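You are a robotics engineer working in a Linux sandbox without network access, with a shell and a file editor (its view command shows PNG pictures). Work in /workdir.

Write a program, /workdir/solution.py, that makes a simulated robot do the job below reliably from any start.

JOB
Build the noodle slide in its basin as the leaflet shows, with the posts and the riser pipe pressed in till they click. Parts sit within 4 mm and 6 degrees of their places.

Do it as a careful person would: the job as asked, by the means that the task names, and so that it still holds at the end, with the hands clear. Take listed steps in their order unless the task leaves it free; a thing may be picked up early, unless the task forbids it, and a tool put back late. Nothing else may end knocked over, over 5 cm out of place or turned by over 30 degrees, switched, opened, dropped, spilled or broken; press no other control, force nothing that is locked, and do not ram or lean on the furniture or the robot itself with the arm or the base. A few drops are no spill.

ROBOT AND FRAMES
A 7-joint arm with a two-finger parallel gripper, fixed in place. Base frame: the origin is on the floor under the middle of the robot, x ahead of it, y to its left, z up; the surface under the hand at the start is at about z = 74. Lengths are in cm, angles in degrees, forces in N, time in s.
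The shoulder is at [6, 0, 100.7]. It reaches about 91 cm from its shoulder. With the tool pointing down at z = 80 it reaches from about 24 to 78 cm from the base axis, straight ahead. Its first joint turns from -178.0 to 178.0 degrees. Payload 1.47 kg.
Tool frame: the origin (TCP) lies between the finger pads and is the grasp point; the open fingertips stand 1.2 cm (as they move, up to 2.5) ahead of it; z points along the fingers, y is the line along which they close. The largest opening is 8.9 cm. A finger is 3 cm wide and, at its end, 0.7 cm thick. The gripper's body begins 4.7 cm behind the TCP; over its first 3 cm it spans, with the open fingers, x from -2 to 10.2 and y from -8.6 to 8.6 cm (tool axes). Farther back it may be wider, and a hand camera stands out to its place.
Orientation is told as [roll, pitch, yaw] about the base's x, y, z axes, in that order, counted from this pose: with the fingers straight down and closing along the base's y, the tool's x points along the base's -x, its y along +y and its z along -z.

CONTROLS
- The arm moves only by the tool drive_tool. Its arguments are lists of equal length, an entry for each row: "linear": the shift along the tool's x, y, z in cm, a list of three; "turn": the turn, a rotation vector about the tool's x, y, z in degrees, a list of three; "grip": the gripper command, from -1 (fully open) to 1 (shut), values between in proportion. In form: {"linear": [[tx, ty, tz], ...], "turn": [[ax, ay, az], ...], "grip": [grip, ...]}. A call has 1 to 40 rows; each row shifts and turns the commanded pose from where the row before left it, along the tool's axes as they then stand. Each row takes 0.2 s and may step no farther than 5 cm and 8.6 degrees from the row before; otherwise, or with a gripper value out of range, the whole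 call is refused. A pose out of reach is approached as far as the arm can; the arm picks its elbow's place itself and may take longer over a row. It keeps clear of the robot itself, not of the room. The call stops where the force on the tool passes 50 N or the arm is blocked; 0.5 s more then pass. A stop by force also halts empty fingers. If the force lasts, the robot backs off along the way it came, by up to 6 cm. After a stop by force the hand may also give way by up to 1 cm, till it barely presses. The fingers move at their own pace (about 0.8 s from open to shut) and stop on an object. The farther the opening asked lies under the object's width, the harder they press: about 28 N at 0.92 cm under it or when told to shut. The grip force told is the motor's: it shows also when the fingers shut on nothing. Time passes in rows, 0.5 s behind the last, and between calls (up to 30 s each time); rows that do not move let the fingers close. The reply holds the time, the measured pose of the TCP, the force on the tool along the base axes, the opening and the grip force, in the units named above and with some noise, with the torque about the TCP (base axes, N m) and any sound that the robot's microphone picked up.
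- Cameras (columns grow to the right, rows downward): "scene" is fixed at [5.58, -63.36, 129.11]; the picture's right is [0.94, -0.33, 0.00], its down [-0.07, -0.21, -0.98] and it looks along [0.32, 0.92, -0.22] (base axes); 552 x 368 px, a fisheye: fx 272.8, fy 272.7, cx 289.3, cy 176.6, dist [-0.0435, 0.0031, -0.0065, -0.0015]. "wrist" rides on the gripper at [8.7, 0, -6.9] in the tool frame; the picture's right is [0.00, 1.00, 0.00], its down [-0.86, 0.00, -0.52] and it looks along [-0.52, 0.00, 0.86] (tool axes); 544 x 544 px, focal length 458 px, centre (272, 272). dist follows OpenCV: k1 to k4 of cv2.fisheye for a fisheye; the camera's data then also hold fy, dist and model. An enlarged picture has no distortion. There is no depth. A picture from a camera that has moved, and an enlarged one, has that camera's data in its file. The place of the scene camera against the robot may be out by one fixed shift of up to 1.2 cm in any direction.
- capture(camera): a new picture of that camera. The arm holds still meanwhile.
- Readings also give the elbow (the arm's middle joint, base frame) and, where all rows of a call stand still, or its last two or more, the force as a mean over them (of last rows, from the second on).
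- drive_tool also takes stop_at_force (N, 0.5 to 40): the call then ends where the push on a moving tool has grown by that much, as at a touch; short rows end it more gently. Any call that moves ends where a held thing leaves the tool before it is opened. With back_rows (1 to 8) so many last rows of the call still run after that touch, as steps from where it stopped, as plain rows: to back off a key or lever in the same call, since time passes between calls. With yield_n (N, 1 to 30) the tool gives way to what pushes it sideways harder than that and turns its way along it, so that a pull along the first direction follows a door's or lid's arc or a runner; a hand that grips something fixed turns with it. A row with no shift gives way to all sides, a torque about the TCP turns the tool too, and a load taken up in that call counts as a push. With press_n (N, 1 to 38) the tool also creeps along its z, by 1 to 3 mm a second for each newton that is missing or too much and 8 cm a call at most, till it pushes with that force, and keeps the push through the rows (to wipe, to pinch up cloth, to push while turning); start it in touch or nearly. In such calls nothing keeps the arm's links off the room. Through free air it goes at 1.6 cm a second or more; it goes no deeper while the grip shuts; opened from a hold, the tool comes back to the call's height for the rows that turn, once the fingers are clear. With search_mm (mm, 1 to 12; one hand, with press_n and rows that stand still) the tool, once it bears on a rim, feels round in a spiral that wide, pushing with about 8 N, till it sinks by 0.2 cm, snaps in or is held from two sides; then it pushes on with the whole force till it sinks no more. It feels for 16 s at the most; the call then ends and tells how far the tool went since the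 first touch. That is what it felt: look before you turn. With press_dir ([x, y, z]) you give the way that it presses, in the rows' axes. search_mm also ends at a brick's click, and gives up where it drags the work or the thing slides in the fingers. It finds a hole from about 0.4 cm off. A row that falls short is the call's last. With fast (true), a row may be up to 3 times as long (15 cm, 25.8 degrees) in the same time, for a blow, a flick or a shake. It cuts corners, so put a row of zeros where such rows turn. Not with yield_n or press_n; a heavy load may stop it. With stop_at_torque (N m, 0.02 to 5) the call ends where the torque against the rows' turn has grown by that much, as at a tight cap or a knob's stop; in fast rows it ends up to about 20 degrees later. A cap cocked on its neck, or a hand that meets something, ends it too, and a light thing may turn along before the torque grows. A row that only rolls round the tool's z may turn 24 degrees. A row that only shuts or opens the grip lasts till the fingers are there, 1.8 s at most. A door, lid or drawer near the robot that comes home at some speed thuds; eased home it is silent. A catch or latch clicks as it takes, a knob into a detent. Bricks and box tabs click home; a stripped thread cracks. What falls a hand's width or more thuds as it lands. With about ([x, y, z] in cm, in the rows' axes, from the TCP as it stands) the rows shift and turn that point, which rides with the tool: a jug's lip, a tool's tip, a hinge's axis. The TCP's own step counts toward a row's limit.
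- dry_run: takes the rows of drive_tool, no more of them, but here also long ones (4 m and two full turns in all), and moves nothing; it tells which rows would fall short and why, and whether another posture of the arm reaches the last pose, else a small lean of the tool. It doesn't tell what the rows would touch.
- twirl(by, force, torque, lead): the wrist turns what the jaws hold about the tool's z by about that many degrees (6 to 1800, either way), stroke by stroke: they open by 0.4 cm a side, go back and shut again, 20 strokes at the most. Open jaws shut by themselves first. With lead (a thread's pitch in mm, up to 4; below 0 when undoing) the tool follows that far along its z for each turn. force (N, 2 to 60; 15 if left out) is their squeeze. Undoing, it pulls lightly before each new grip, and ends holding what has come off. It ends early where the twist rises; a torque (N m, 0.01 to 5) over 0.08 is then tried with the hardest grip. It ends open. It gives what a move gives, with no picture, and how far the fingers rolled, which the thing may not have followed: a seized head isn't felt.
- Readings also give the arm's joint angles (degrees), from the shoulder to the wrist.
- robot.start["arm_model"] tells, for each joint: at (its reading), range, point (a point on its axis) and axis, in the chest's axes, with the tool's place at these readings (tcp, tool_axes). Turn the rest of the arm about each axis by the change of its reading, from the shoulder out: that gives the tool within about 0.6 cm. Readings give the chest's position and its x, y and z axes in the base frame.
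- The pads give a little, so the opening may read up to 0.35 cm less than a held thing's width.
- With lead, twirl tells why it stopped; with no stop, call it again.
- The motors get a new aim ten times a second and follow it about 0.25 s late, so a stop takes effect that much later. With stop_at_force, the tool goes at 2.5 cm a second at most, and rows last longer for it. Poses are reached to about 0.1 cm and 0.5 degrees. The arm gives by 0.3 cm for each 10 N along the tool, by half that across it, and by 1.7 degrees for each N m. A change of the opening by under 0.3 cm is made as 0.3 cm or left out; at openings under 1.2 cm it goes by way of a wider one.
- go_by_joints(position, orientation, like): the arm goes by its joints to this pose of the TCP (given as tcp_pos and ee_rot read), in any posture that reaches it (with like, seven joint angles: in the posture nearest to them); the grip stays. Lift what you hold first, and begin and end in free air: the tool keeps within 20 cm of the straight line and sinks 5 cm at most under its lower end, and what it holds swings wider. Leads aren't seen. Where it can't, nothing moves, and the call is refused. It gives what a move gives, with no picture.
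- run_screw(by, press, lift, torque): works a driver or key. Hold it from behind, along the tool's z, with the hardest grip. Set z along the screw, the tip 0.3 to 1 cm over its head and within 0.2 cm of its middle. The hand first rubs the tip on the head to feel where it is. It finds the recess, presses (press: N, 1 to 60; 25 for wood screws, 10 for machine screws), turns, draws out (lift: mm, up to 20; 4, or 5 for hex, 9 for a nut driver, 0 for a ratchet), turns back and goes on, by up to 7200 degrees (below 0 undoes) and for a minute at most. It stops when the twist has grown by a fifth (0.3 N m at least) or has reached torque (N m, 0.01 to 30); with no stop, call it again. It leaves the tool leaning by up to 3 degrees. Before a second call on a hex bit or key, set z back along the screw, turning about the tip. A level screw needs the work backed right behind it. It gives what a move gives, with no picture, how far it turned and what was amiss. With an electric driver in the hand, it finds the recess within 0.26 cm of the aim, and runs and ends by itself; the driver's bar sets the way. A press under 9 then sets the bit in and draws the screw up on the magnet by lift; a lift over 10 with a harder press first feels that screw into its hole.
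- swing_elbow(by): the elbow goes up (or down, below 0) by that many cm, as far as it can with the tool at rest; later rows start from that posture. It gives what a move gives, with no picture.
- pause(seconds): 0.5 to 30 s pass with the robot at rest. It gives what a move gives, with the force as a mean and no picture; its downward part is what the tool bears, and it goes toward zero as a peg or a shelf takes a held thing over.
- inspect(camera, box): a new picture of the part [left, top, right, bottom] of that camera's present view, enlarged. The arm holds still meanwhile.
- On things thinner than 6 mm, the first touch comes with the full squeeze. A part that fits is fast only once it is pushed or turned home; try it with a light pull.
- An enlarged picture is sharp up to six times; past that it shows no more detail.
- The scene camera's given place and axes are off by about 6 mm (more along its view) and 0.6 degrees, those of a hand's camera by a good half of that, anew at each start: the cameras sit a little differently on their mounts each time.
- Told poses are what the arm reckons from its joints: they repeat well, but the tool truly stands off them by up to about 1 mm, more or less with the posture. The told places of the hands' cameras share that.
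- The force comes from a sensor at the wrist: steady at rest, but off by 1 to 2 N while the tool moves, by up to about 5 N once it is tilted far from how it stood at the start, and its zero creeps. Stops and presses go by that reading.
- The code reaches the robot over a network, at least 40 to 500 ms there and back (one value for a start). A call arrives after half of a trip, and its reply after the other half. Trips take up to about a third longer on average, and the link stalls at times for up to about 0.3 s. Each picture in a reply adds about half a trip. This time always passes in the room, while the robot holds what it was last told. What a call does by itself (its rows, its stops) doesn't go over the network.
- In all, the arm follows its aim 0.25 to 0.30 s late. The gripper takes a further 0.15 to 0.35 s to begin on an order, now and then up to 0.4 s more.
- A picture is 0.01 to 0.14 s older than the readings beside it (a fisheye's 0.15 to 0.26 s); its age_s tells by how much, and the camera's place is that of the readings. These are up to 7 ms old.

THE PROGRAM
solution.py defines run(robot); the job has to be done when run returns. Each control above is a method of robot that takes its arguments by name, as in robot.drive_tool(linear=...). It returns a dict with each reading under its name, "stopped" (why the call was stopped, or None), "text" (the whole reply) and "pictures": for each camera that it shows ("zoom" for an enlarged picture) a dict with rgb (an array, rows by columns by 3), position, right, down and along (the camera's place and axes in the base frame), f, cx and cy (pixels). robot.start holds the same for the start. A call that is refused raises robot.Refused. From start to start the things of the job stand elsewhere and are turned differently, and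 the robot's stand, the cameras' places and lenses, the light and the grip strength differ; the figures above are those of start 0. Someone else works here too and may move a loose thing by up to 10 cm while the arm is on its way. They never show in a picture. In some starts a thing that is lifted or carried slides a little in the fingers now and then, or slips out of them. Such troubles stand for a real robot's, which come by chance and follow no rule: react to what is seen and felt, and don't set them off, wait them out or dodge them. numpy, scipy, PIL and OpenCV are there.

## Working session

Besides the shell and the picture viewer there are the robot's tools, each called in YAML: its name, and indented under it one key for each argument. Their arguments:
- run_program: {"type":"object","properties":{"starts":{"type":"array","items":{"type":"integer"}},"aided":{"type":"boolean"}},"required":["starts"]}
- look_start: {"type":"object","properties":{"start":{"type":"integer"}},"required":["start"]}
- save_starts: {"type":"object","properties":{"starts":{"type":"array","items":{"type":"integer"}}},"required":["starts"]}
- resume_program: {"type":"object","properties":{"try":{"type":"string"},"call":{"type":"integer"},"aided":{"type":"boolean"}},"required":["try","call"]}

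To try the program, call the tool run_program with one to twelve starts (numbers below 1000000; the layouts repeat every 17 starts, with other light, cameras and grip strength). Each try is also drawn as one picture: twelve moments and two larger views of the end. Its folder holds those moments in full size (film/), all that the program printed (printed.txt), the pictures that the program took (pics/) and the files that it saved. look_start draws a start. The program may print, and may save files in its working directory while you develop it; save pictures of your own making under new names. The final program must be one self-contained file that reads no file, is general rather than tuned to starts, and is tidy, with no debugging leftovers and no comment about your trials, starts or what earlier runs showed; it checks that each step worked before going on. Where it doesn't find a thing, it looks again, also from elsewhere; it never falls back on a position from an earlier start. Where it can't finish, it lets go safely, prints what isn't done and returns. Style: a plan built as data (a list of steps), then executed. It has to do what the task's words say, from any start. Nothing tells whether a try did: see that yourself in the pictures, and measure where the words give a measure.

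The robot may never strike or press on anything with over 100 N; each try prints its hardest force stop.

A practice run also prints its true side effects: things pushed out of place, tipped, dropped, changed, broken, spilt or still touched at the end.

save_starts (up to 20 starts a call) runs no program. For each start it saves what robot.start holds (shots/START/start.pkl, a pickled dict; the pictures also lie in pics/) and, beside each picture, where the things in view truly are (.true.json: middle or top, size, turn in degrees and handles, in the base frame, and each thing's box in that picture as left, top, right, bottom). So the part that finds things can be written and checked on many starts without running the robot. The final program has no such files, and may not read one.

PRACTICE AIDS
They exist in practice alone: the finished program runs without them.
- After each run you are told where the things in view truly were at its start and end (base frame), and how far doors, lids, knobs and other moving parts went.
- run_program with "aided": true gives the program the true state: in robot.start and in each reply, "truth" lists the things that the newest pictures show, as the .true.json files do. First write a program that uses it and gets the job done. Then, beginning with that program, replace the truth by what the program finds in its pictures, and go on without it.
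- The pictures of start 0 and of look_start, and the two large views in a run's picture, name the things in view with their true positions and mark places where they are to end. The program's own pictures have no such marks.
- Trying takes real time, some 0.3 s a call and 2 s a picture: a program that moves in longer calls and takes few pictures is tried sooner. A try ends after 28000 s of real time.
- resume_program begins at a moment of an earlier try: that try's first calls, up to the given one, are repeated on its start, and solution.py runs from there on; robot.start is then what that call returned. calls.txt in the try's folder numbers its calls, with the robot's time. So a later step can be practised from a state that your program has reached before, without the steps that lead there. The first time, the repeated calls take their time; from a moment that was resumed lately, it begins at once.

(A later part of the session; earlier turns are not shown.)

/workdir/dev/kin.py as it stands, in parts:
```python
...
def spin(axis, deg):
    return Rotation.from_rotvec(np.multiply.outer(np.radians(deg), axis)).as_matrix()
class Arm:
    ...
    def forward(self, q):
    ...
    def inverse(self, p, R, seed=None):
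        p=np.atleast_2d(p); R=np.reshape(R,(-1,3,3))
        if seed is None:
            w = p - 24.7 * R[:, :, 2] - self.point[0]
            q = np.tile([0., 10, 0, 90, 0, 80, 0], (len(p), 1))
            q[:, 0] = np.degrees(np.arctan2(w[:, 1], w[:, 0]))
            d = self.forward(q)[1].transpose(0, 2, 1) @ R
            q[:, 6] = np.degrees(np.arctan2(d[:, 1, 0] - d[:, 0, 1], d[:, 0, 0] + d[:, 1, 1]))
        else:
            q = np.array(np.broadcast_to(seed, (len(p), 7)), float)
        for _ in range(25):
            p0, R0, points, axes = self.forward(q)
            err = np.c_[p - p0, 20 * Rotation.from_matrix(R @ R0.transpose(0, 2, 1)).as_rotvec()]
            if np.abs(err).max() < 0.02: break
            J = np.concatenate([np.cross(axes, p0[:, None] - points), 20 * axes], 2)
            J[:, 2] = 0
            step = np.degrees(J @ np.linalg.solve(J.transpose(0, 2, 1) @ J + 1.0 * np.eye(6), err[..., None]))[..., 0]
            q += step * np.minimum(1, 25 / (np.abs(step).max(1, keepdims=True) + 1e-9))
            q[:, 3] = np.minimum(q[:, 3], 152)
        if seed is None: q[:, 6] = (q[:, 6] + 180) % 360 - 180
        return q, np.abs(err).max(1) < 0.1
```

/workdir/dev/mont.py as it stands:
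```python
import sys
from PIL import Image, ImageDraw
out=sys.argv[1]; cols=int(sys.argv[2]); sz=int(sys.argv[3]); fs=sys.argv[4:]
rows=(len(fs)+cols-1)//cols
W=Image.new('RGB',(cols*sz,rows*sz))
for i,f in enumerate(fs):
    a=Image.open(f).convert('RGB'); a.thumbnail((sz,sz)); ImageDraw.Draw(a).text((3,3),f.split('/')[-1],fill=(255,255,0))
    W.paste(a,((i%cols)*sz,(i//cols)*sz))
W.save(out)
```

```bash
cd /workdir; sed -i 's/q\[:, 3\] = np.minimum(q\[:, 3\], 152)/q[:, 3] = np.clip(q[:, 3], 26, 178)/' dev/kin.py
cat > dev/explib.py <<'E'
import numpy as np, pickle, time
from scipy.spatial.transform import Rotation as Ro
from PIL import Image
R0=np.diag([-1.,1,-1])
def Rof(e): return Ro.from_euler('xyz',e,degrees=True).as_matrix()@R0
def eof(R): return Ro.from_matrix(R@R0).as_euler('xyz',degrees=True)
CAMP=np.array([8.68,0,-6.93]); CAMR=np.array([[0,1,0],[-0.8558,0,-0.5173],[-0.5173,0,0.8558]]).T
def viewpose(t,az,el,d,up=True):
    a,e=np.radians([az,el]); al=np.array([np.cos(a)*np.cos(e),np.sin(a)*np.cos(e),-np.sin(e)])
    right=np.array([-np.sin(a),np.cos(a),0])*(-1 if up else 1); down=np.cross(al,right)
    R=np.c_[right,down,al]@CAMR.T
    return np.array(t)-d*al-R@CAMP,R
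def down(yaw,tilt=0):
    return spin(np.array([0,0,1.]),yaw)@spin(np.array([0,1.,0]),-tilt)@np.diag([1.,-1,-1])
class X:
    def __init__(s,robot): s.r=robot; s.last=robot.start; s.g=-1; s.pics=[]; s.A=Arm(robot.start)
    def pose(s): return np.array(s.last['tcp_pos']),Rof(s.last['ee_rot'])
    def rows(s,path,**kw):
        P,R=s.pose(); L=[];T=[]
        for p,R1 in path:
            rv=Ro.from_matrix(R.T@R1).as_rotvec(degrees=True); d=p-P
            n=int(max(np.linalg.norm(d)/kw.get('step',4.8),np.linalg.norm(rv)/8.4))+1
            for i in range(n):
                L.append((R.T@d/n).tolist());T.append((rv/n).tolist()); R=R@Ro.from_rotvec(rv/n,degrees=True).as_matrix()
            P=p
        kw.pop('step',None)
        for i in range(0,len(L),40):
            s.last=s.r.drive_tool(linear=L[i:i+40],turn=T[i:i+40],grip=[s.g]*len(L[i:i+40]),**kw)
            if s.last['stopped']: break
        if s.last['stopped'] or np.linalg.norm(s.pose()[0]-P)>0.5: print('SHORT',P,s.last['text'])
        return s.last
    def go(s,p,R1,g=None,**kw):
        if g is not None: s.g=g
        return s.rows([(np.array(p,float),R1)],**kw)
    def grip(s,g,n=1):
        s.g=g; s.last=s.r.drive_tool(linear=[[0,0,0]]*n,turn=[[0,0,0]]*n,grip=[g]*n); return s.last
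    def travel(s,p,R,hi=104):
        P,Rc=s.pose(); a=P.copy(); a[2]=max(a[2],hi); b=np.array(p,float); b[2]=max(b[2],hi)
        q,ok=s.A.inverse([a,b,p],[Rc,R,R])
        if not ok.all() or abs(q[1:,6]).max()>172: print('no ik',p,q,ok); return False
        if abs(q[0,6]-s.last['joint angles'][6])>180: q[0,6]-=360*np.sign(q[0,6])
        n=int(max(abs(q[1]-q[0]).max()/7,np.linalg.norm(a-b)/4))+1
        ps,Rs=s.A.forward(np.linspace(q[0],q[1],n+1))[:2]; ps[:,2]=np.maximum(ps[:,2],hi)
        s.rows(list(zip(ps,Rs))+[(np.array(p,float),R)]*2)
        print('plan',np.round(q[2]),'got',s.last['joint angles'])
        return True
    def home(s):
        P,R=s.pose(); s.go([P[0],P[1],max(P[2],106)],R)
        az=np.degrees(np.arctan2(P[1],P[0]-6)); p=np.array([6+42*np.cos(np.radians(az)),42*np.sin(np.radians(az)),108]); R=down(az)
        q=s.A.inverse(p,R)[0][0]
        s.last=s.r.go_by_joints(position=p.tolist(),orientation=eof(R).tolist(),like=q.tolist()); print(s.last['text'])
    def shot(s,name,box=None,cam='wrist'):
        r=s.r.capture(camera=cam) if box is None else s.r.inspect(camera=cam,box=[int(b) for b in box])
        p=r['pictures'][cam if box is None else 'zoom']
        s.pics.append(dict(name=name,pic=p,tcp=r.get('tcp_pos',s.last['tcp_pos']),rot=r.get('ee_rot',s.last['ee_rot']),truth=r.get('truth'),width=r.get('gripper_width',s.last['gripper_width']),q=s.last['joint angles']))
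        Image.fromarray(p['rgb']).save(name+'.png'); return r
    def view(s,name,t,az,el,d,size=None,up=True,hi=104):
        p,R=viewpose(t,az,el,d,up)
        if not s.travel(p,R,hi): print(name,'skipped'); return
        if size is None: return s.shot(name)
        h=min(272,458*size/d/2); return s.shot(name,[272-h,272-h,272+h,272+h])
    def scene_zoom(s,name,pt,size):
        c=s.r.start['pictures']['scene']; d=np.array(pt)-c['position']; v=np.array([d@c['right'],d@c['down'],d@c['along']])
        th=np.arctan2(np.hypot(*v[:2]),v[2]); k=c['dist']; td=th*(1+k[0]*th**2+k[1]*th**4+k[2]*th**6+k[3]*th**8)
        u=v[:2]/np.hypot(*v[:2])*td*c['f']+[c['cx'],c['cy']]; h=c['f']*size/np.linalg.norm(d)/2
        return s.shot(name,[max(0,u[0]-h*1.5),max(0,u[1]-h),min(552,u[0]+h*1.5),min(368,u[1]+h)],'scene')
    def dump(s): pickle.dump(s.pics,open('pics.pkl','wb'))
E
cat > dev/e2.py <<'E'
def run(robot):
    x=X(robot); T=robot.start['truth']
    G=lambda n,i=0:[o for o in T if o['name']==n][i]
    x.home()
    C=np.array(robot.start['pictures']['scene']['position'])
    p=np.array([45,8,112.]); v=p-C; v/=np.linalg.norm(v)
    z=np.array([0,0,-1.]); z-=v*(z@v); z/=np.linalg.norm(z)
    for nm,R in (('side',np.c_[np.cross(-v,z),-v,z]),('front',np.c_[v,np.cross(z,v),z])):
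        x.travel(p,R)
        x.scene_zoom('g_'+nm+'_all',p-14*z,44)
        for g in (-1,-0.1,0.55,1):
            x.grip(g,2); print(g,x.last['gripper_width'])
            x.scene_zoom(f'g_{nm}_{g}',p-4*z,17)
            if nm=='side': x.shot(f'fingers_{g}')
        x.grip(-1)
    b=np.array(G('noodle basin')['centre']); b[2]=76
    for i,(az,el,d) in enumerate([(0,90,40),(90,90,36),(-90,90,36),(0,120,36),(60,120,34),(-60,120,34),(130,115,34),(-130,115,34),(90,140,36),(-90,140,36),(0,135,34)]):
        x.view(f'basin{i}',b,az,el,d)
    for n in ('pump screen','water pump','noodle strainer'):
        c=G(n)['centre']; sz=13 if 'str' in n else 10
        x.view(n[-4:]+'_a',c,-40,100,26,sz)
        x.view(n[-4:]+'_b',c,-60 if n!='water pump' else 60,150,26,sz)
    c=[55.5,-29,78]
    x.view('rack_a',c,-20,95,38,30)
    x.view('rack_b',c,-120,125,38,30)
    x.view('rack_c',[55.5,-29,82],70,140,38,30)
    c=G('relish dish',0)['centre']
    x.view('dish_a',c,50,100,24,7); x.view('dish_b',c,0,155,24,7)
    c=G('pump spout',0)['centre']
    x.view('spout_a',c,45,90,24,8); x.view('spout_b',c,40,140,24,8); x.view('spout_c',c,-51,120,24,8)
    c=G('short chute',0)['centre']
    x.view('sch_a',c,60,90,28,20); x.view('sch_b',c,60,150,28,20); x.view('sch_c',c,-30,140,28,20)
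    c=G('long chute',0)['centre']
    x.view('lch_a',c,20,90,30,26); x.view('lch_b',c,90,150,30,26); x.view('lch_c',c,-90,150,30,26)
    x.dump()
E
cat dev/kin.py dev/explib.py dev/e2.py > solution.py
```

```text
(no output)
```

run_program:
  starts: [1]
  aided: true

```text
start 1: the program ran to its end; ended at 196 s after 82 calls; force stops 0; side effects: none; picture: runs/006_start1/film.png
truly, at the start (base frame, cm): noodle basin middle [41.7, 5.0, 76.1], turned -90.0 degrees; long chute middle [65.2, 28.8, 76.7], turned 1.0 degrees; short chute middle [30.4, 49.8, 76.5], turned 150.0 degrees; long chute middle [46.6, 38.0, 76.7], turned -172.0 degrees; relish dish middle [29.7, 31.7, 75.6], turned 68.0 degrees; relish dish middle [48.6, 29.8, 75.6], turned 166.0 degrees; relish dish middle [23.0, 6.0, 75.6], turned -141.0 degrees; pump screen middle [28.1, -38.4, 75.8], turned -121.0 degrees; water pump middle [25.0, -27.1, 77.6], turned -9.0 degrees; pump spout middle [57.7, 55.4, 75.8], turned -51.0 degrees; noodle strainer middle [38.6, -25.8, 76.2], turned -90.0 degrees; short post middle [31.2, -17.1, 75.0], turned 54.0 degrees; short post middle [26.6, -10.0, 75.0], turned -38.0 degrees; medium post middle [54.9, -35.8, 80.0], turned -65.0 degrees; medium post middle [54.3, -22.3, 80.0], turned -65.0 degrees; tall post middle [56.4, -26.8, 82.3], turned -65.0 degrees
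truly, at the end (base frame, cm): noodle basin middle [41.7, 5.0, 76.1], turned -90.0 degrees; long chute middle [65.2, 28.8, 76.7], turned 1.0 degrees; short chute middle [30.4, 49.8, 76.5], turned 150.0 degrees; long chute middle [46.6, 38.0, 76.7], turned -172.0 degrees; relish dish middle [29.7, 31.7, 75.6], turned 68.0 degrees; relish dish middle [48.6, 29.8, 75.6], turned 166.0 degrees; relish dish middle [23.0, 6.0, 75.6], turned -141.0 degrees; pump screen middle [28.1, -38.4, 75.8], turned -121.0 degrees; water pump middle [25.0, -27.1, 77.6], turned -9.0 degrees; pump spout middle [57.7, 55.4, 75.8], turned -51.0 degrees; noodle strainer middle [38.6, -25.8, 76.2], turned -90.0 degrees; short post middle [31.2, -17.1, 75.0], turned 54.0 degrees; short post middle [26.6, -10.0, 75.0], turned -38.0 degrees; medium post middle [54.9, -35.8, 80.0], turned -65.0 degrees; medium post middle [54.3, -22.3, 80.0], turned -65.0 degrees; tall post middle [56.4, -26.8, 82.3], turned -65.0 degrees
, 20.3]
plan [-46.  40.   0.  74.   7.  94.  13.] got [-22.6, 45.7, -36.5, 73.4, 26.9, 98.2, -0.6]
plan [-32.  -3.   0. 115.   8.  43. -17.] got [4.1, -3.5, -35.4, 114.7, 4.4, 42.4, -14.1]
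plan [-44.  24.   0.  76.   4.  82.  75.] got [-12.7, 30.2, -45.6, 74.5, 24.6, 85.7, 62.8]
plan [ -4.  23.   0.  78. -18.  85. -71.] got [6.1, 23.2, -13.5, 78.4, -13.3, 83.6, -74.1]
plan [ 54. -23.   0. 160.  -3.  22.   6.] got [40.7, -25.1, 15.1, 160.5, 11.8, 23.1, -4.6]
plan [34. 30.  0. 97. 18. 82. 27.] got [27.1, 29.8, 8.0, 97.6, 14.9, 81.5, 28.9]
plan [47. 35.  0. 94. -3. 20.  5.] got [40.6, 35.1, 7.4, 93.5, -12.3, 20.8, 10.8]
no ik [63.77603549 60.49839914 87.47276157] [[  47.27210939   26.40113501    0.           81.9761328    -1.5751145
    40.4567868     3.23419629]
 [  44.77906109   10.86579547    0.          116.42725803   -5.72158093
   383.30419426    9.9211772 ]
 [  45.1277472   113.21740631    0.          101.          181.11653692
   163.80547659 -176.27039683]] [ True False False]
spout_b skipped
no ik [59.87810388 52.71026571 89.48160943] [[  47.27210939   26.40113501    0.           81.9761328    -1.5751145
    40.4567868     3.23419629]
 [  46.64783435  137.76470589    0.           26.         -178.85283605
   165.59051752  -80.96512843]
 [  44.78175604   79.21821874    0.           26.           -1.18515567
   104.16782591   95.44362157]] [ True False False]
spout_c skipped
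plan [ 64.  -5.   0. 140.  -8.  14.  12.] got [42.6, -4.9, 21.8, 139.8, -3.9, 14.0, 8.4]
no ik [37.05112802 61.32009167 88.61810067] [[ 64.84382843 -12.8622663    0.         130.6773528   -5.13269843
   31.50102749   8.54770814]
 [ 62.38716155  -7.88159858   0.         135.86573563  -1.36827496
  388.51102835   3.25161331]
 [ 60.41217547 138.20750243   0.          76.         178.06218156
  162.88451044 178.28123968]] [ True False False]
sch_b skipped
plan [46. 23.  0. 97. 20. 66. 67.] got [36.6, 23.5, 10.8, 97.2, 15.5, 64.8, 69.4]
plan [ 27.  12.   0. 116.  -9.  22.  14.] got [22.9, 11.6, 3.8, 116.0, -10.3, 21.9, 14.9]
no ik [65.2        43.83430686 89.81810067] [[  26.99669939    6.63325211    0.          109.12358679   -6.05700635
    33.5619208    11.15024595]
 [  39.42153492   -6.51065239    0.          149.26700717 -174.08024472
    21.56860007  128.64071958]
 [  39.60221813   22.93839172    0.          166.93581752 -175.88199648
    84.15976014  132.73572001]] [ True False False]
lch_b skipped
plan [ 4. 29.  0. 93. 34. 61. 76.] got [7.4, 29.3, -4.5, 92.3, 35.6, 62.0, 75.2]
```

```bash
cd /workdir; cat runs/*/printed.txt | tail -120 | cut -c1-170 | grep -v -E "^(ft_|gripper|chest|elbow|t:)" | tail -70
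```

```text
-1 8.89
-0.1 4.88
0.55 1.99
1 0.0
plan [ 18.  -9.   0. 101. -10.  95. -55.] got [15.2, -8.9, 2.4, 100.8, -9.6, 95.3, -54.9]
-1 8.89
-0.1 4.88
0.55 1.99
1 0.0
plan [ 13. -57.   0. 157.  -8.  50.  16.] got [1.9, -58.1, 8.4, 157.0, 3.6, 49.9, 6.8]
plan [ -17.  -19.    0.  131.   30.   79. -116.] got [33.8, -27.7, -43.1, 132.6, 13.4, 72.0, -99.6]
plan [ 31. -11.   0. 122. -26.  86. 127.] got [16.5, -11.1, 13.3, 122.6, -24.5, 84.7, 124.8]
plan [  6.  -5.   0. 117.  -0.  67.   6.] got [13.2, -5.2, -6.6, 117.3, -0.9, 66.5, 7.1]
plan [ 17. -11.   0. 126.   1.  64. -44.] got [25.1, -11.3, -7.9, 126.3, -0.8, 64.1, -42.3]
plan [ -3. -14.   0. 129.  -1.  64.  58.] got [3.4, -14.3, -5.7, 129.3, -2.6, 64.5, 58.8]
plan [  14.  -26.    0.  138.    6.   71. -118.] got [41.3, -28.7, -23.4, 137.7, -5.4, 70.8, -107.3]
plan [  3. -28.   0. 139.  -5.  73. 135.] got [-16.3, -29.2, 16.8, 138.6, 3.1, 73.4, 127.1]
plan [ 39.   0.   0. 118. -15.  74. -45.] got [19.6, 0.6, 19.8, 117.7, -15.0, 74.5, -44.9]
plan [-28. -10.   0. 130.  18.  70.  54.] got [-17.1, -10.7, -10.5, 130.3, 15.8, 69.6, 55.9]
plan [ 5. 17.  0. 95.  1. 81.  5.] got [0.6, 17.5, 5.3, 95.0, -0.2, 81.5, 5.8]
plan [-62. -14.   0. 148.  17.  28. -36.] got [-32.8, -16.9, -30.5, 148.2, -0.5, 26.7, -23.3]
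no ik [ 33.88510262 -48.42009167  86.91810067] [[-6.39919578e+01 -2.34674248e+01  0.00000000e+00  1.34560145e+02
   1.09652292e+01  4.97674685e+01 -2.97325942e+01]
 [-6.00860166e+01  3.47021801e+00  0.00000000e+00  1.78000000e+02
  -3.45202401e-02  3.00757747e+02 -5.58390018e-03]
 [-6.00405148e+01  5.11694118e+01  0.00000000e+00  5.61241282e+01
  -1.66437949e-02  1.01563663e+02 -3.87933852e-02]] [ True False  True]
reen_b skipped
plan [-59. -45.   0. 166.  11.  39. -26.] got [-24.6, -53.2, -36.3, 164.3, -33.7, 45.3, 6.7]
plan [-16. -22.   0. 154. -33.  59. -56.] got [11.3, -24.2, -26.6, 153.3, -42.2, 65.9, -48.5]
plan [-38. -22.   0. 154.  -1.  26.   3.] got [-10.1, -24.3, -29.6, 153.1, -25.0, 29.3, 20.3]
plan [-46.  40.   0.  74.   7.  94.  13.] got [-22.6, 45.7, -36.5, 73.4, 26.9, 98.2, -0.6]
plan [-32.  -3.   0. 115.   8.  43. -17.] got [4.1, -3.5, -35.4, 114.7, 4.4, 42.4, -14.1]
plan [-44.  24.   0.  76.   4.  82.  75.] got [-12.7, 30.2, -45.6, 74.5, 24.6, 85.7, 62.8]
plan [ -4.  23.   0.  78. -18.  85. -71.] got [6.1, 23.2, -13.5, 78.4, -13.3, 83.6, -74.1]
plan [ 54. -23.   0. 160.  -3.  22.   6.] got [40.7, -25.1, 15.1, 160.5, 11.8, 23.1, -4.6]
plan [34. 30.  0. 97. 18. 82. 27.] got [27.1, 29.8, 8.0, 97.6, 14.9, 81.5, 28.9]
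plan [47. 35.  0. 94. -3. 20.  5.] got [40.6, 35.1, 7.4, 93.5, -12.3, 20.8, 10.8]
no ik [63.77603549 60.49839914 87.47276157] [[  47.27210939   26.40113501    0.           81.9761328    -1.5751145
    40.4567868     3.23419629]
 [  44.77906109   10.86579547    0.          116.42725803   -5.72158093
   383.30419426    9.9211772 ]
 [  45.1277472   113.21740631    0.          101.          181.11653692
   163.80547659 -176.27039683]] [ True False False]
spout_b skipped
no ik [59.87810388 52.71026571 89.48160943] [[  47.27210939   26.40113501    0.           81.9761328    -1.5751145
    40.4567868     3.23419629]
 [  46.64783435  137.76470589    0.           26.         -178.85283605
   165.59051752  -80.96512843]
 [  44.78175604   79.21821874    0.           26.           -1.18515567
   104.16782591   95.44362157]] [ True False False]
spout_c skipped
plan [ 64.  -5.   0. 140.  -8.  14.  12.] got [42.6, -4.9, 21.8, 139.8, -3.9, 14.0, 8.4]
no ik [37.05112802 61.32009167 88.61810067] [[ 64.84382843 -12.8622663    0.         130.6773528   -5.13269843
   31.50102749   8.54770814]
 [ 62.38716155  -7.88159858   0.         135.86573563  -1.36827496
  388.51102835   3.25161331]
 [ 60.41217547 138.20750243   0.          76.         178.06218156
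  162.88451044 178.28123968]] [ True False False]
sch_b skipped
plan [46. 23.  0. 97. 20. 66. 67.] got [36.6, 23.5, 10.8, 97.2, 15.5, 64.8, 69.4]
plan [ 27.  12.   0. 116.  -9.  22.  14.] got [22.9, 11.6, 3.8, 116.0, -10.3, 21.9, 14.9]
no ik [65.2        43.83430686 89.81810067] [[  26.99669939    6.63325211    0.          109.12358679   -6.05700635
    33.5619208    11.15024595]
 [  39.42153492   -6.51065239    0.          149.26700717 -174.08024472
    21.56860007  128.64071958]
 [  39.60221813   22.93839172    0.          166.93581752 -175.88199648
    84.15976014  132.73572001]] [ True False False]
lch_b skipped
plan [ 4. 29.  0. 93. 34. 61. 76.] got [7.4, 29.3, -4.5, 92.3, 35.6, 62.0, 75.2]
```

```bash
cd /workdir/runs/006_start1; ls *.png | tr '\n' ' '; python3 ../../dev/mont.py ../../pics/a.png 3 560 g_side_all.png g_side_-1.png g_side_1.png g_front_all.png g_front_-1.png g_front_-0.1.png g_front_0.55.png g_front_1.png g_side_0.55.png;  python3 ../../dev/mont.py ../../pics/b.png 4 400 fingers_-1.png fingers_-0.1.png fingers_0.55.png fingers_1.png reen_a.png pump_b.png iner_b.png rack_a.png rack_b.png rack_c.png dish_a.png dish_b.png spout_a.png sch_a.png sch_c.png lch_c.png
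```

```text
basin0.png basin1.png basin10.png basin2.png basin3.png basin4.png basin5.png basin6.png basin7.png basin8.png basin9.png dish_a.png dish_b.png film.png fingers_-0.1.png fingers_-1.png fingers_0.55.png fingers_1.png g_front_-0.1.png g_front_-1.png g_front_0.55.png g_front_1.png g_front_all.png g_side_-0.1.png g_side_-1.png g_side_0.55.png g_side_1.png g_side_all.png iner_a.png iner_b.png lch_a.png lch_c.png pump_a.png pump_b.png rack_a.png rack_b.png rack_c.png reen_a.png sch_a.png sch_c.png spout_a.png 
```

View /workdir/pics/a.png

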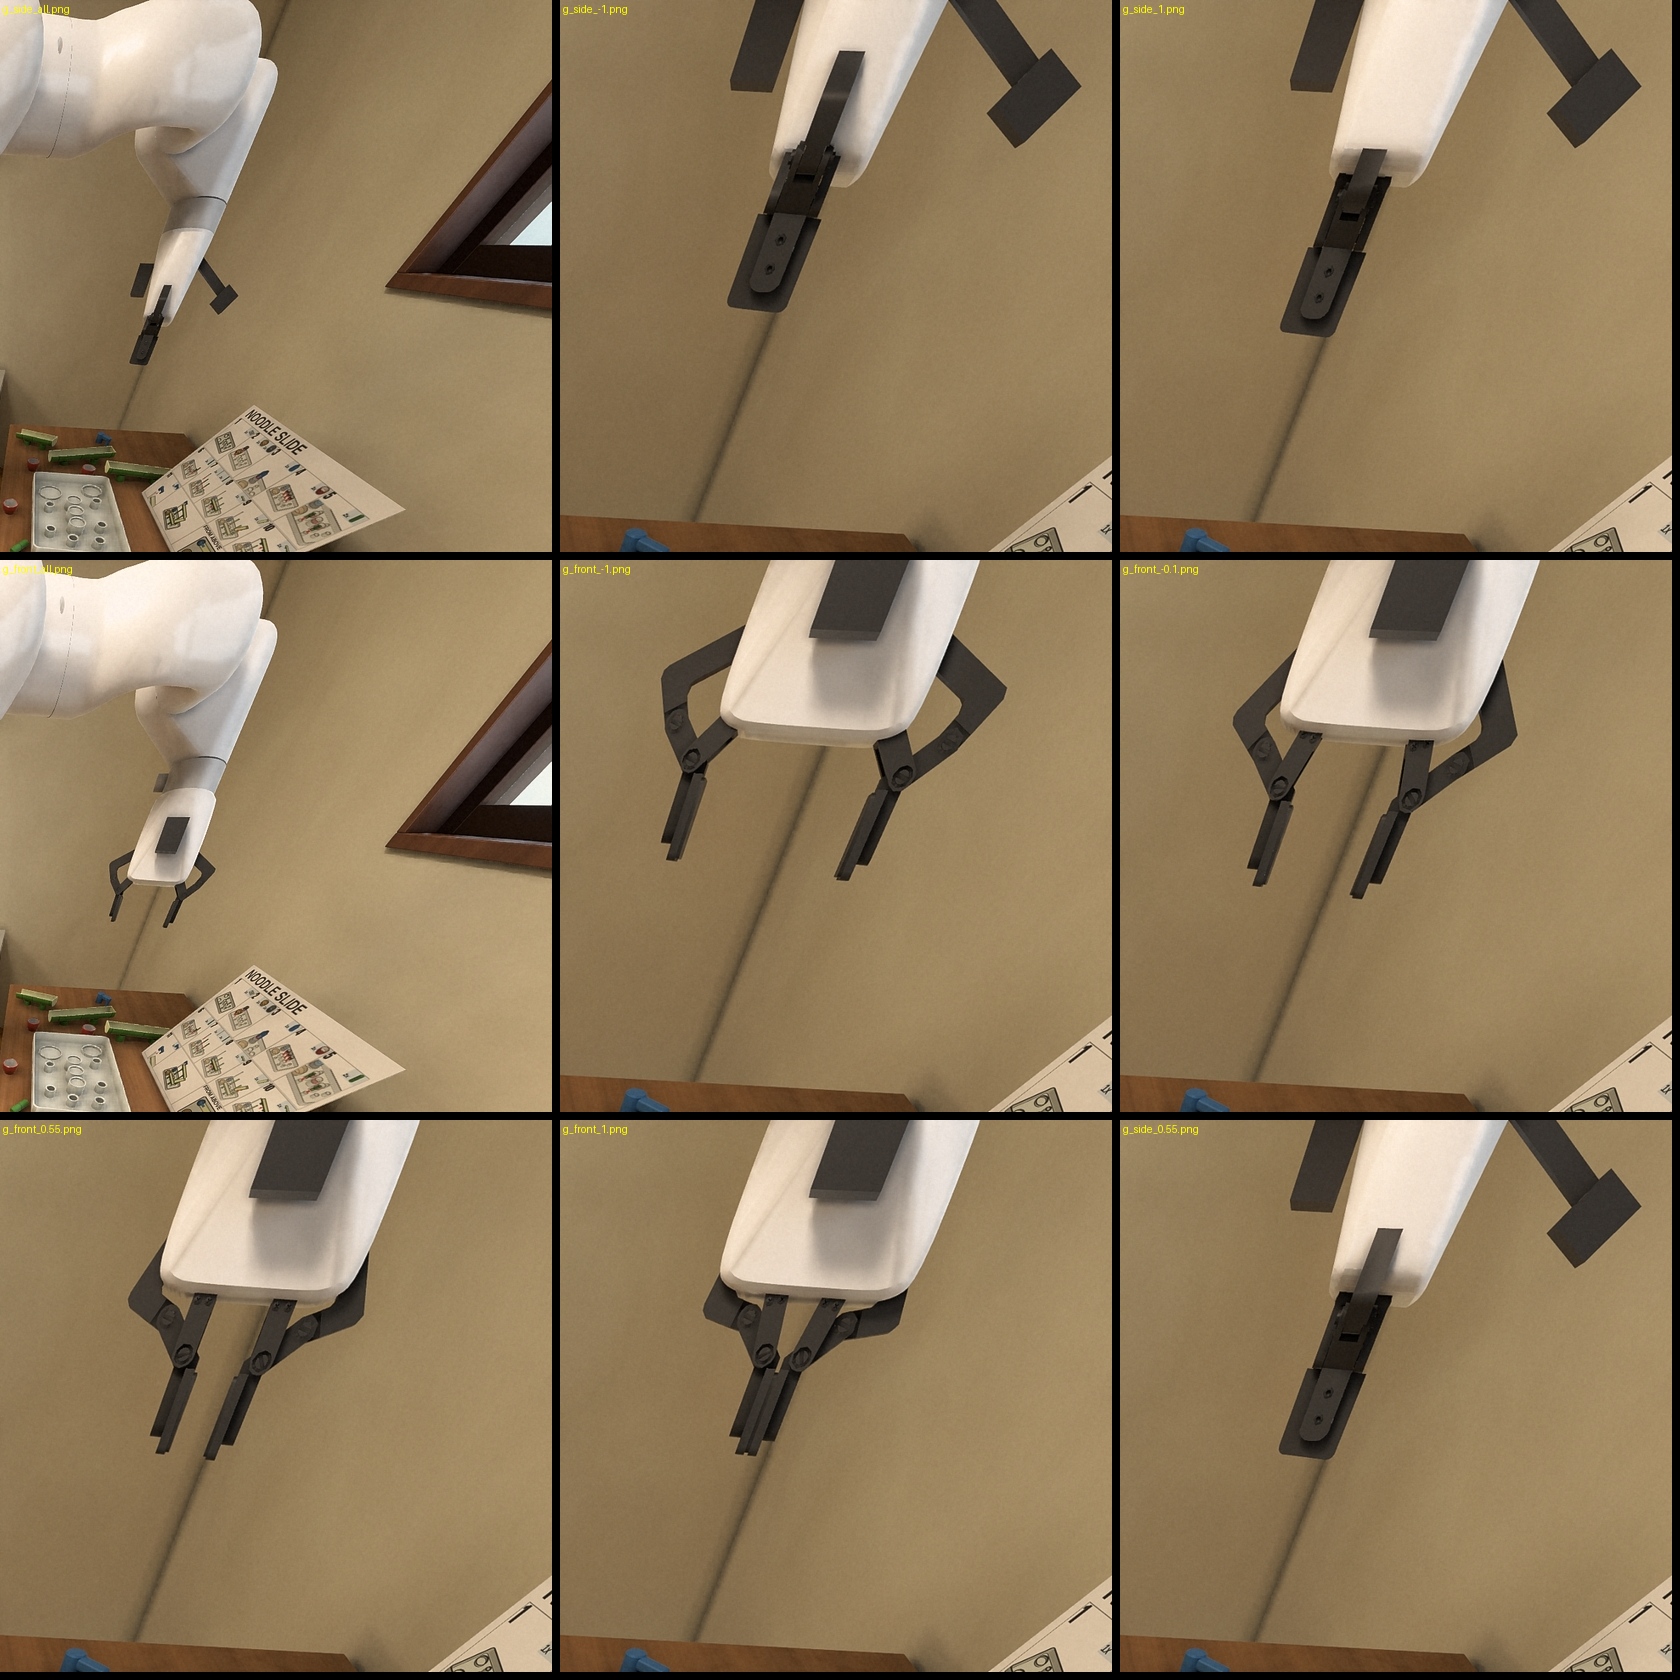

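View /workdir/pics/b.png

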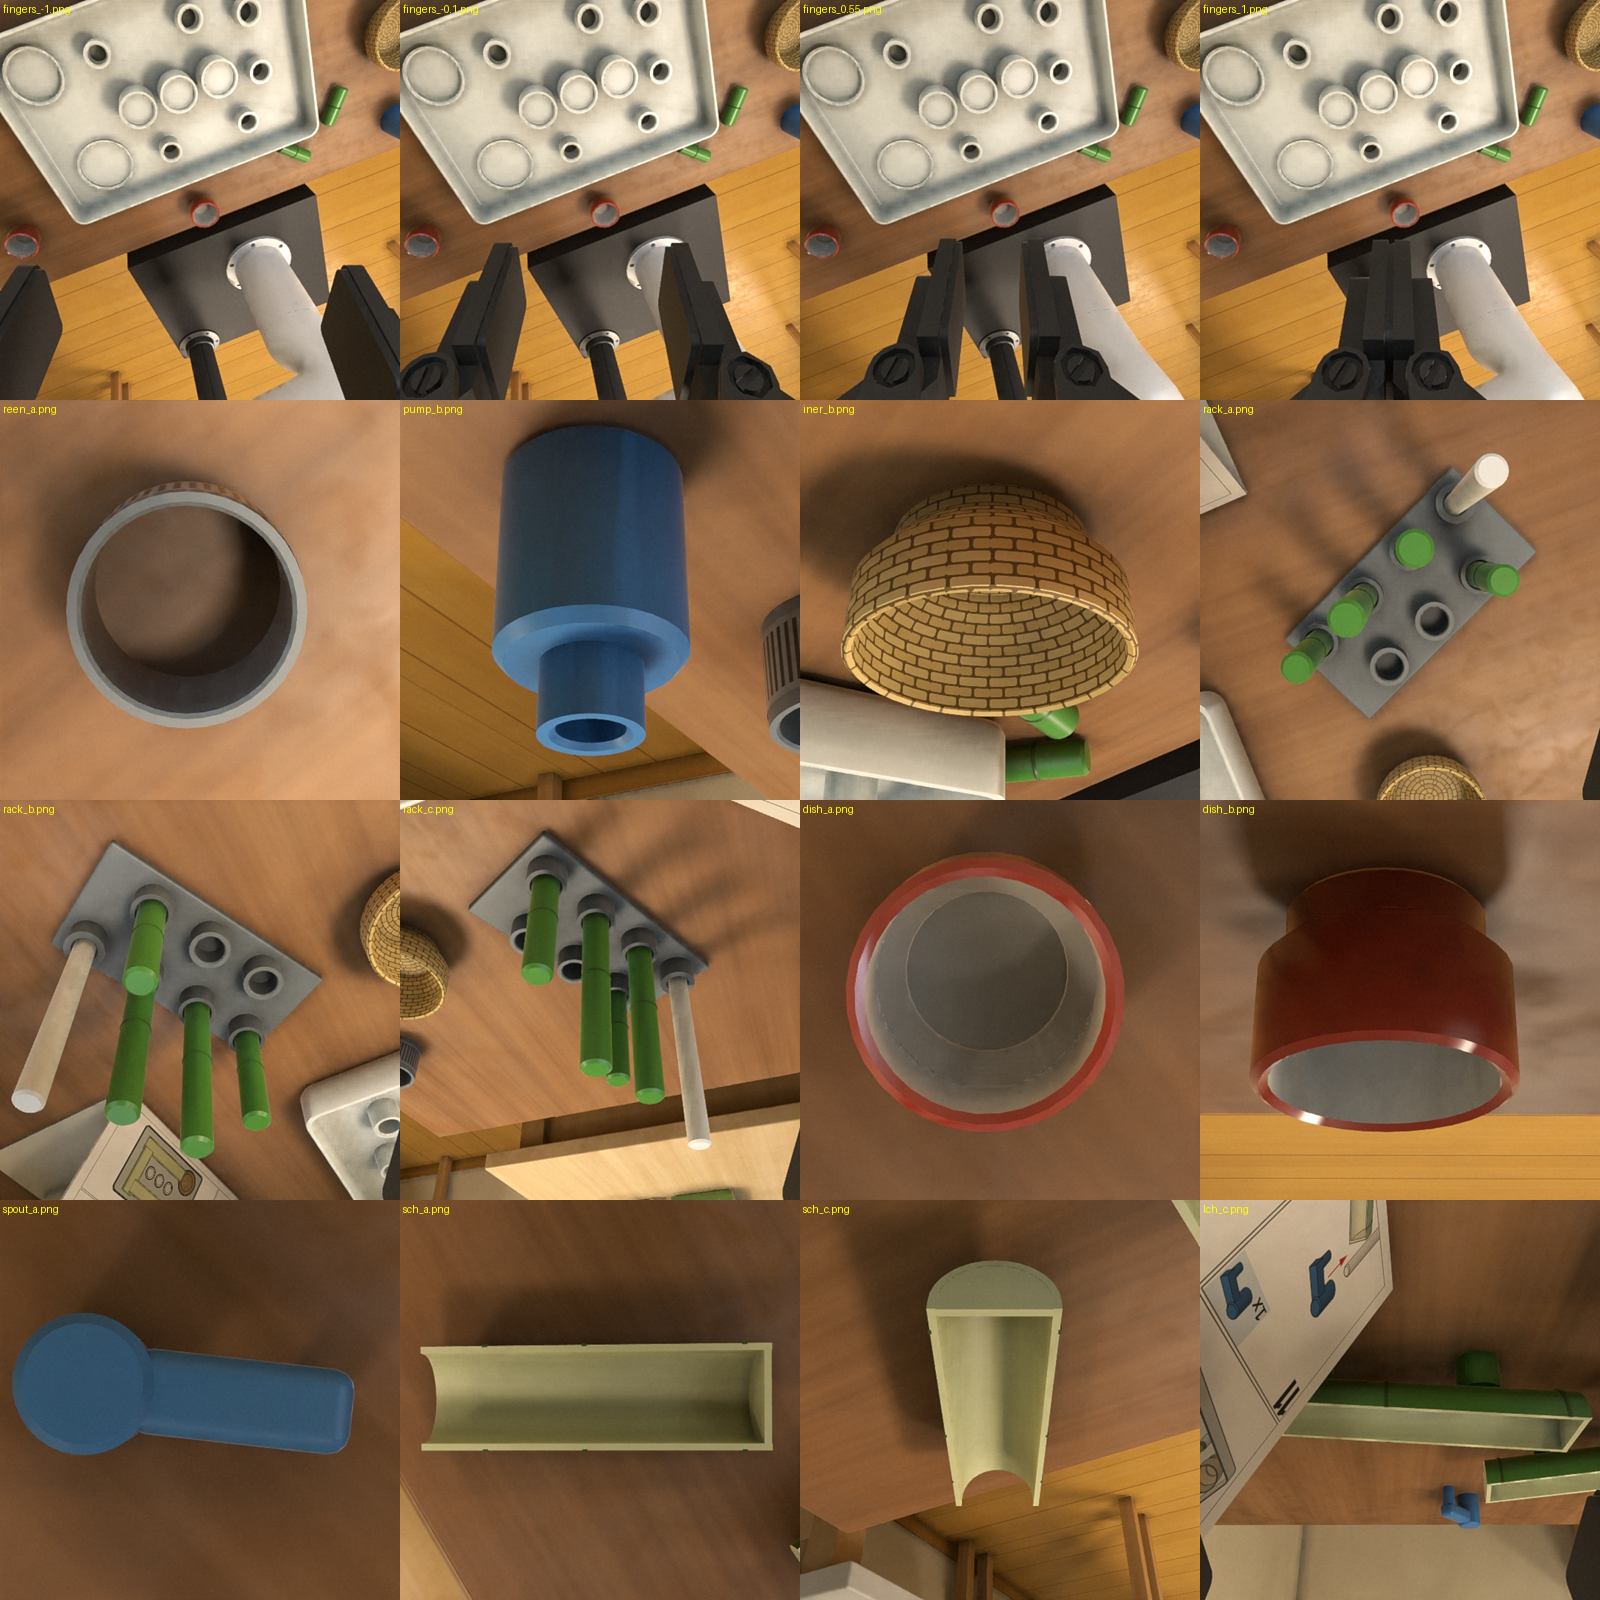

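```bash
cd /workdir; cat > dev/rect.py <<'E'
import numpy as np, cv2, pickle, sys
sys.path.insert(0,'/workdir/dev')
from scipy.spatial.transform import Rotation as Ro
R0=np.diag([-1.,1,-1])
def Rof(e): return Ro.from_euler('xyz',e,degrees=True).as_matrix()@R0
def rect(pic,o,a,b,ra,rb,s=30,grid=True):
    A,B=np.meshgrid(np.arange(ra[0],ra[1],1/s),np.arange(rb[0],rb[1],1/s))
    P=np.array(o)+A[...,None]*np.array(a)+B[...,None]*np.array(b)-pic['position']
    z=P@pic['along']; u=P@pic['right']/z*pic['f']+pic['cx']-.5; v=P@pic['down']/z*pic.get('fy',pic['f'])+pic['cy']-.5
    im=cv2.remap(pic['rgb'],u.astype('f4'),v.astype('f4'),cv2.INTER_CUBIC)
    if grid:
        g=im.copy()
        for i in range(int(np.ceil(ra[0])),int(ra[1])+1):
            x=int(round((i-ra[0])*s)); cv2.line(g,(x,0),(x,9999),(0,255,255) if i%5 else (255,0,0),1); cv2.putText(im,str(i),(x+1,10),0,.35,(255,255,0))
        for i in range(int(np.ceil(rb[0])),int(rb[1])+1):
            y=int(round((i-rb[0])*s)); cv2.line(g,(0,y),(9999,y),(0,255,255) if i%5 else (255,0,0),1); cv2.putText(im,str(i),(1,y-1),0,.35,(255,255,0))
        im=cv2.addWeighted(im,.75,g,.25,0)
    return im
E
python3 - <<'E'
import sys; sys.path.insert(0,'/workdir/dev')
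from rect import *
D={d['name']:d for d in pickle.load(open('/workdir/runs/006_start1/pics.pkl','rb'))}
def f(n,ax,ra,rb,s):
    d=D[n]; R=Rof(d['rot']); return rect(d['pic'],d['tcp'],R[:,ax],R[:,2],ra,rb,s)
a=np.hstack([f('g_side_all',0,(-14,14),(-34,4),22),f('g_front_all',1,(-14,14),(-34,4),22)])
cv2.imwrite('/workdir/pics/a.png',a[...,::-1])
a=np.vstack([np.hstack([f('g_front_-1',1,(-10,10),(-12,4),40),f('g_front_-0.1',1,(-10,10),(-12,4),40)]),np.hstack([f('g_front_0.55',1,(-10,10),(-12,4),40),f('g_side_0.55',0,(-8,12),(-12,4),40)])])
cv2.imwrite('/workdir/pics/b.png',a[...,::-1])
E
```

```text
(no output)
```

View /workdir/pics/a.png

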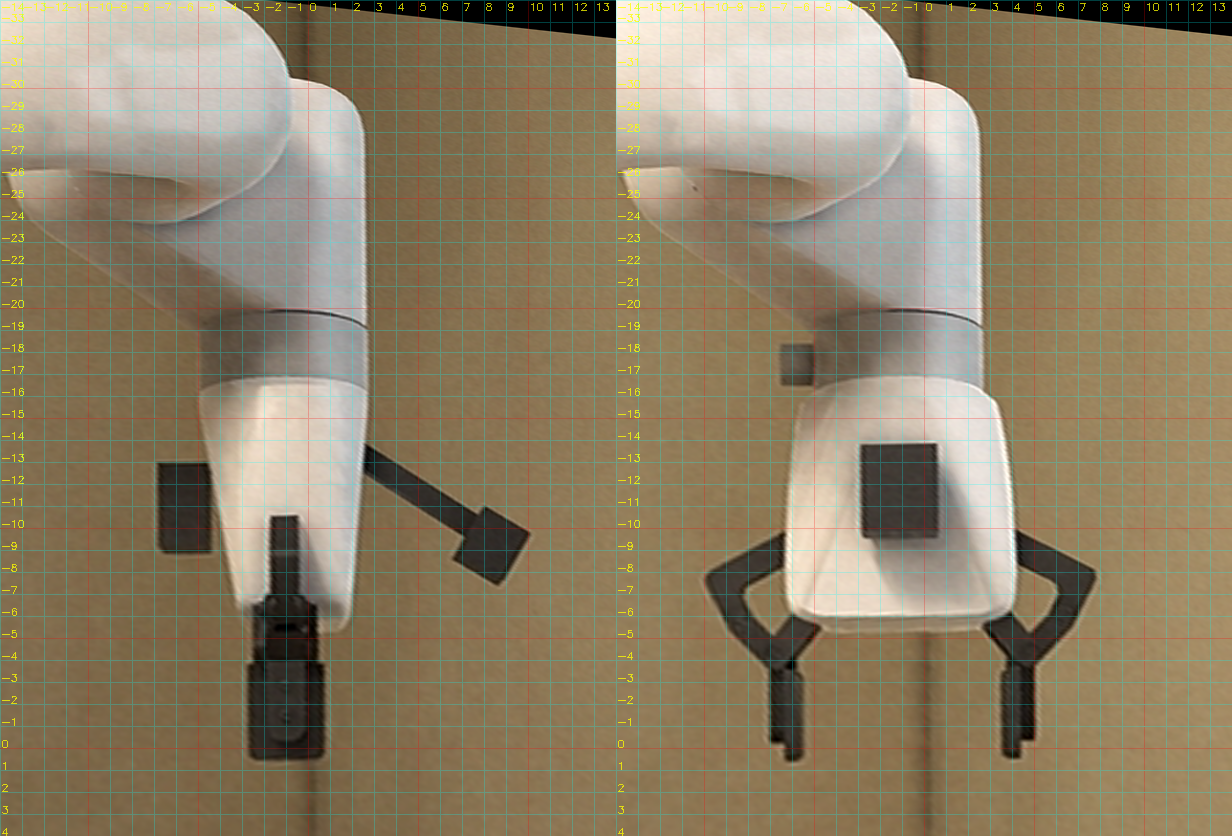

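View /workdir/pics/b.png

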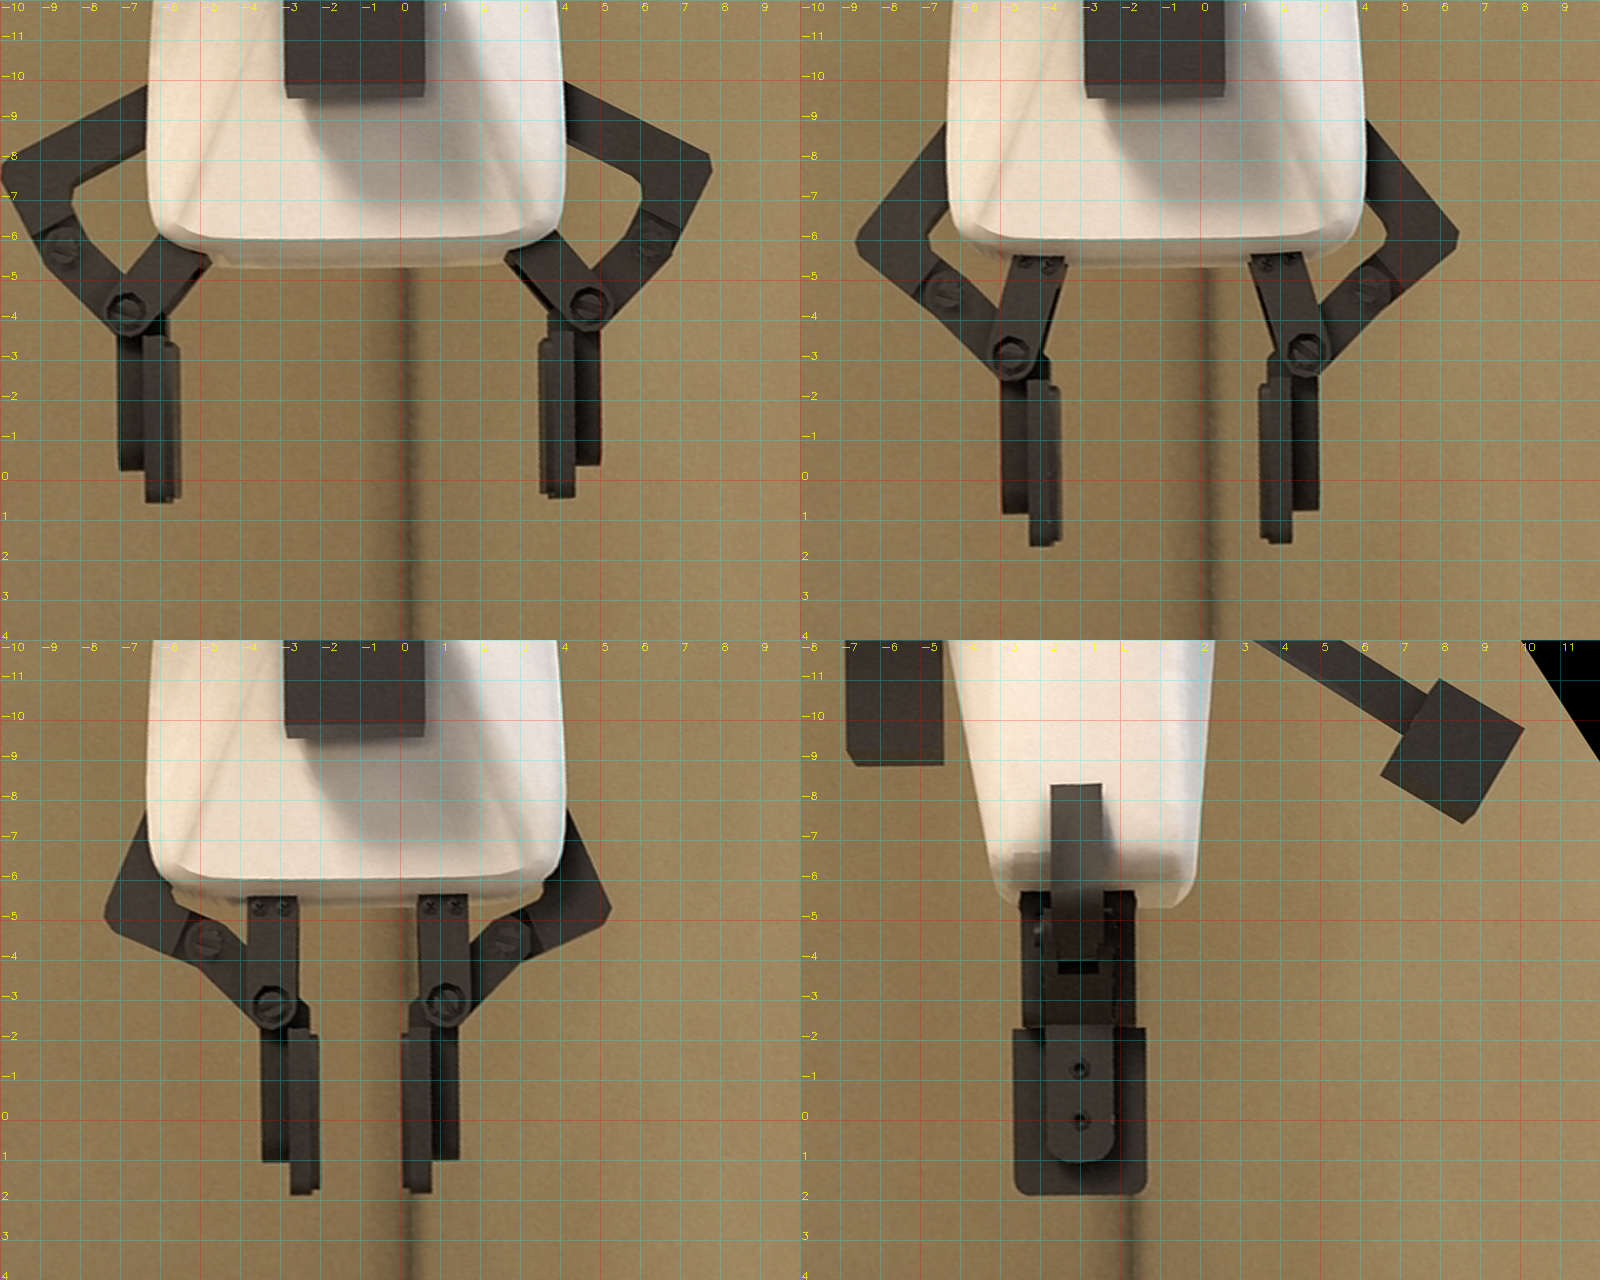

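```bash
cd /workdir; python3 - <<'E'
import sys; sys.path.insert(0,'/workdir/dev')
from rect import *
D={d['name']:d for d in pickle.load(open('/workdir/runs/006_start1/pics.pkl','rb'))}
a=rect(D['basin0']['pic'],[41.7,5,77.3],[0,-1,0],[-1,0,0],(-19,19),(-13,13),36)
cv2.imwrite('/workdir/pics/a.png',a[...,::-1])
D2={d['name']:d for d in pickle.load(open('/workdir/runs/005_start2/pics.pkl','rb'))}
def side(d,c,rr,rz,s):
    p=d['pic']; r=np.array(p['right']); r[2]=0; r/=np.linalg.norm(r)
    return rect(p,[c[0],c[1],74],r,[0,0,-1],rr,rz,s)
ims=[side(D2['pump_side'],[36.9,-35.3],(-4,4),(-8.5,1.5),50),side(D2['pump_spout_side'],[38.3,68.5],(-4,4),(-8.5,1.5),50),side(D['dish_b'],[29.7,31.7],(-4,4),(-8.5,1.5),50),side(D['iner_b'],[38.6,-25.8],(-5,5),(-8.5,1.5),50)]
cv2.imwrite('/workdir/pics/b.png',np.hstack(ims)[...,::-1])
E
```

```text
(no output)
```

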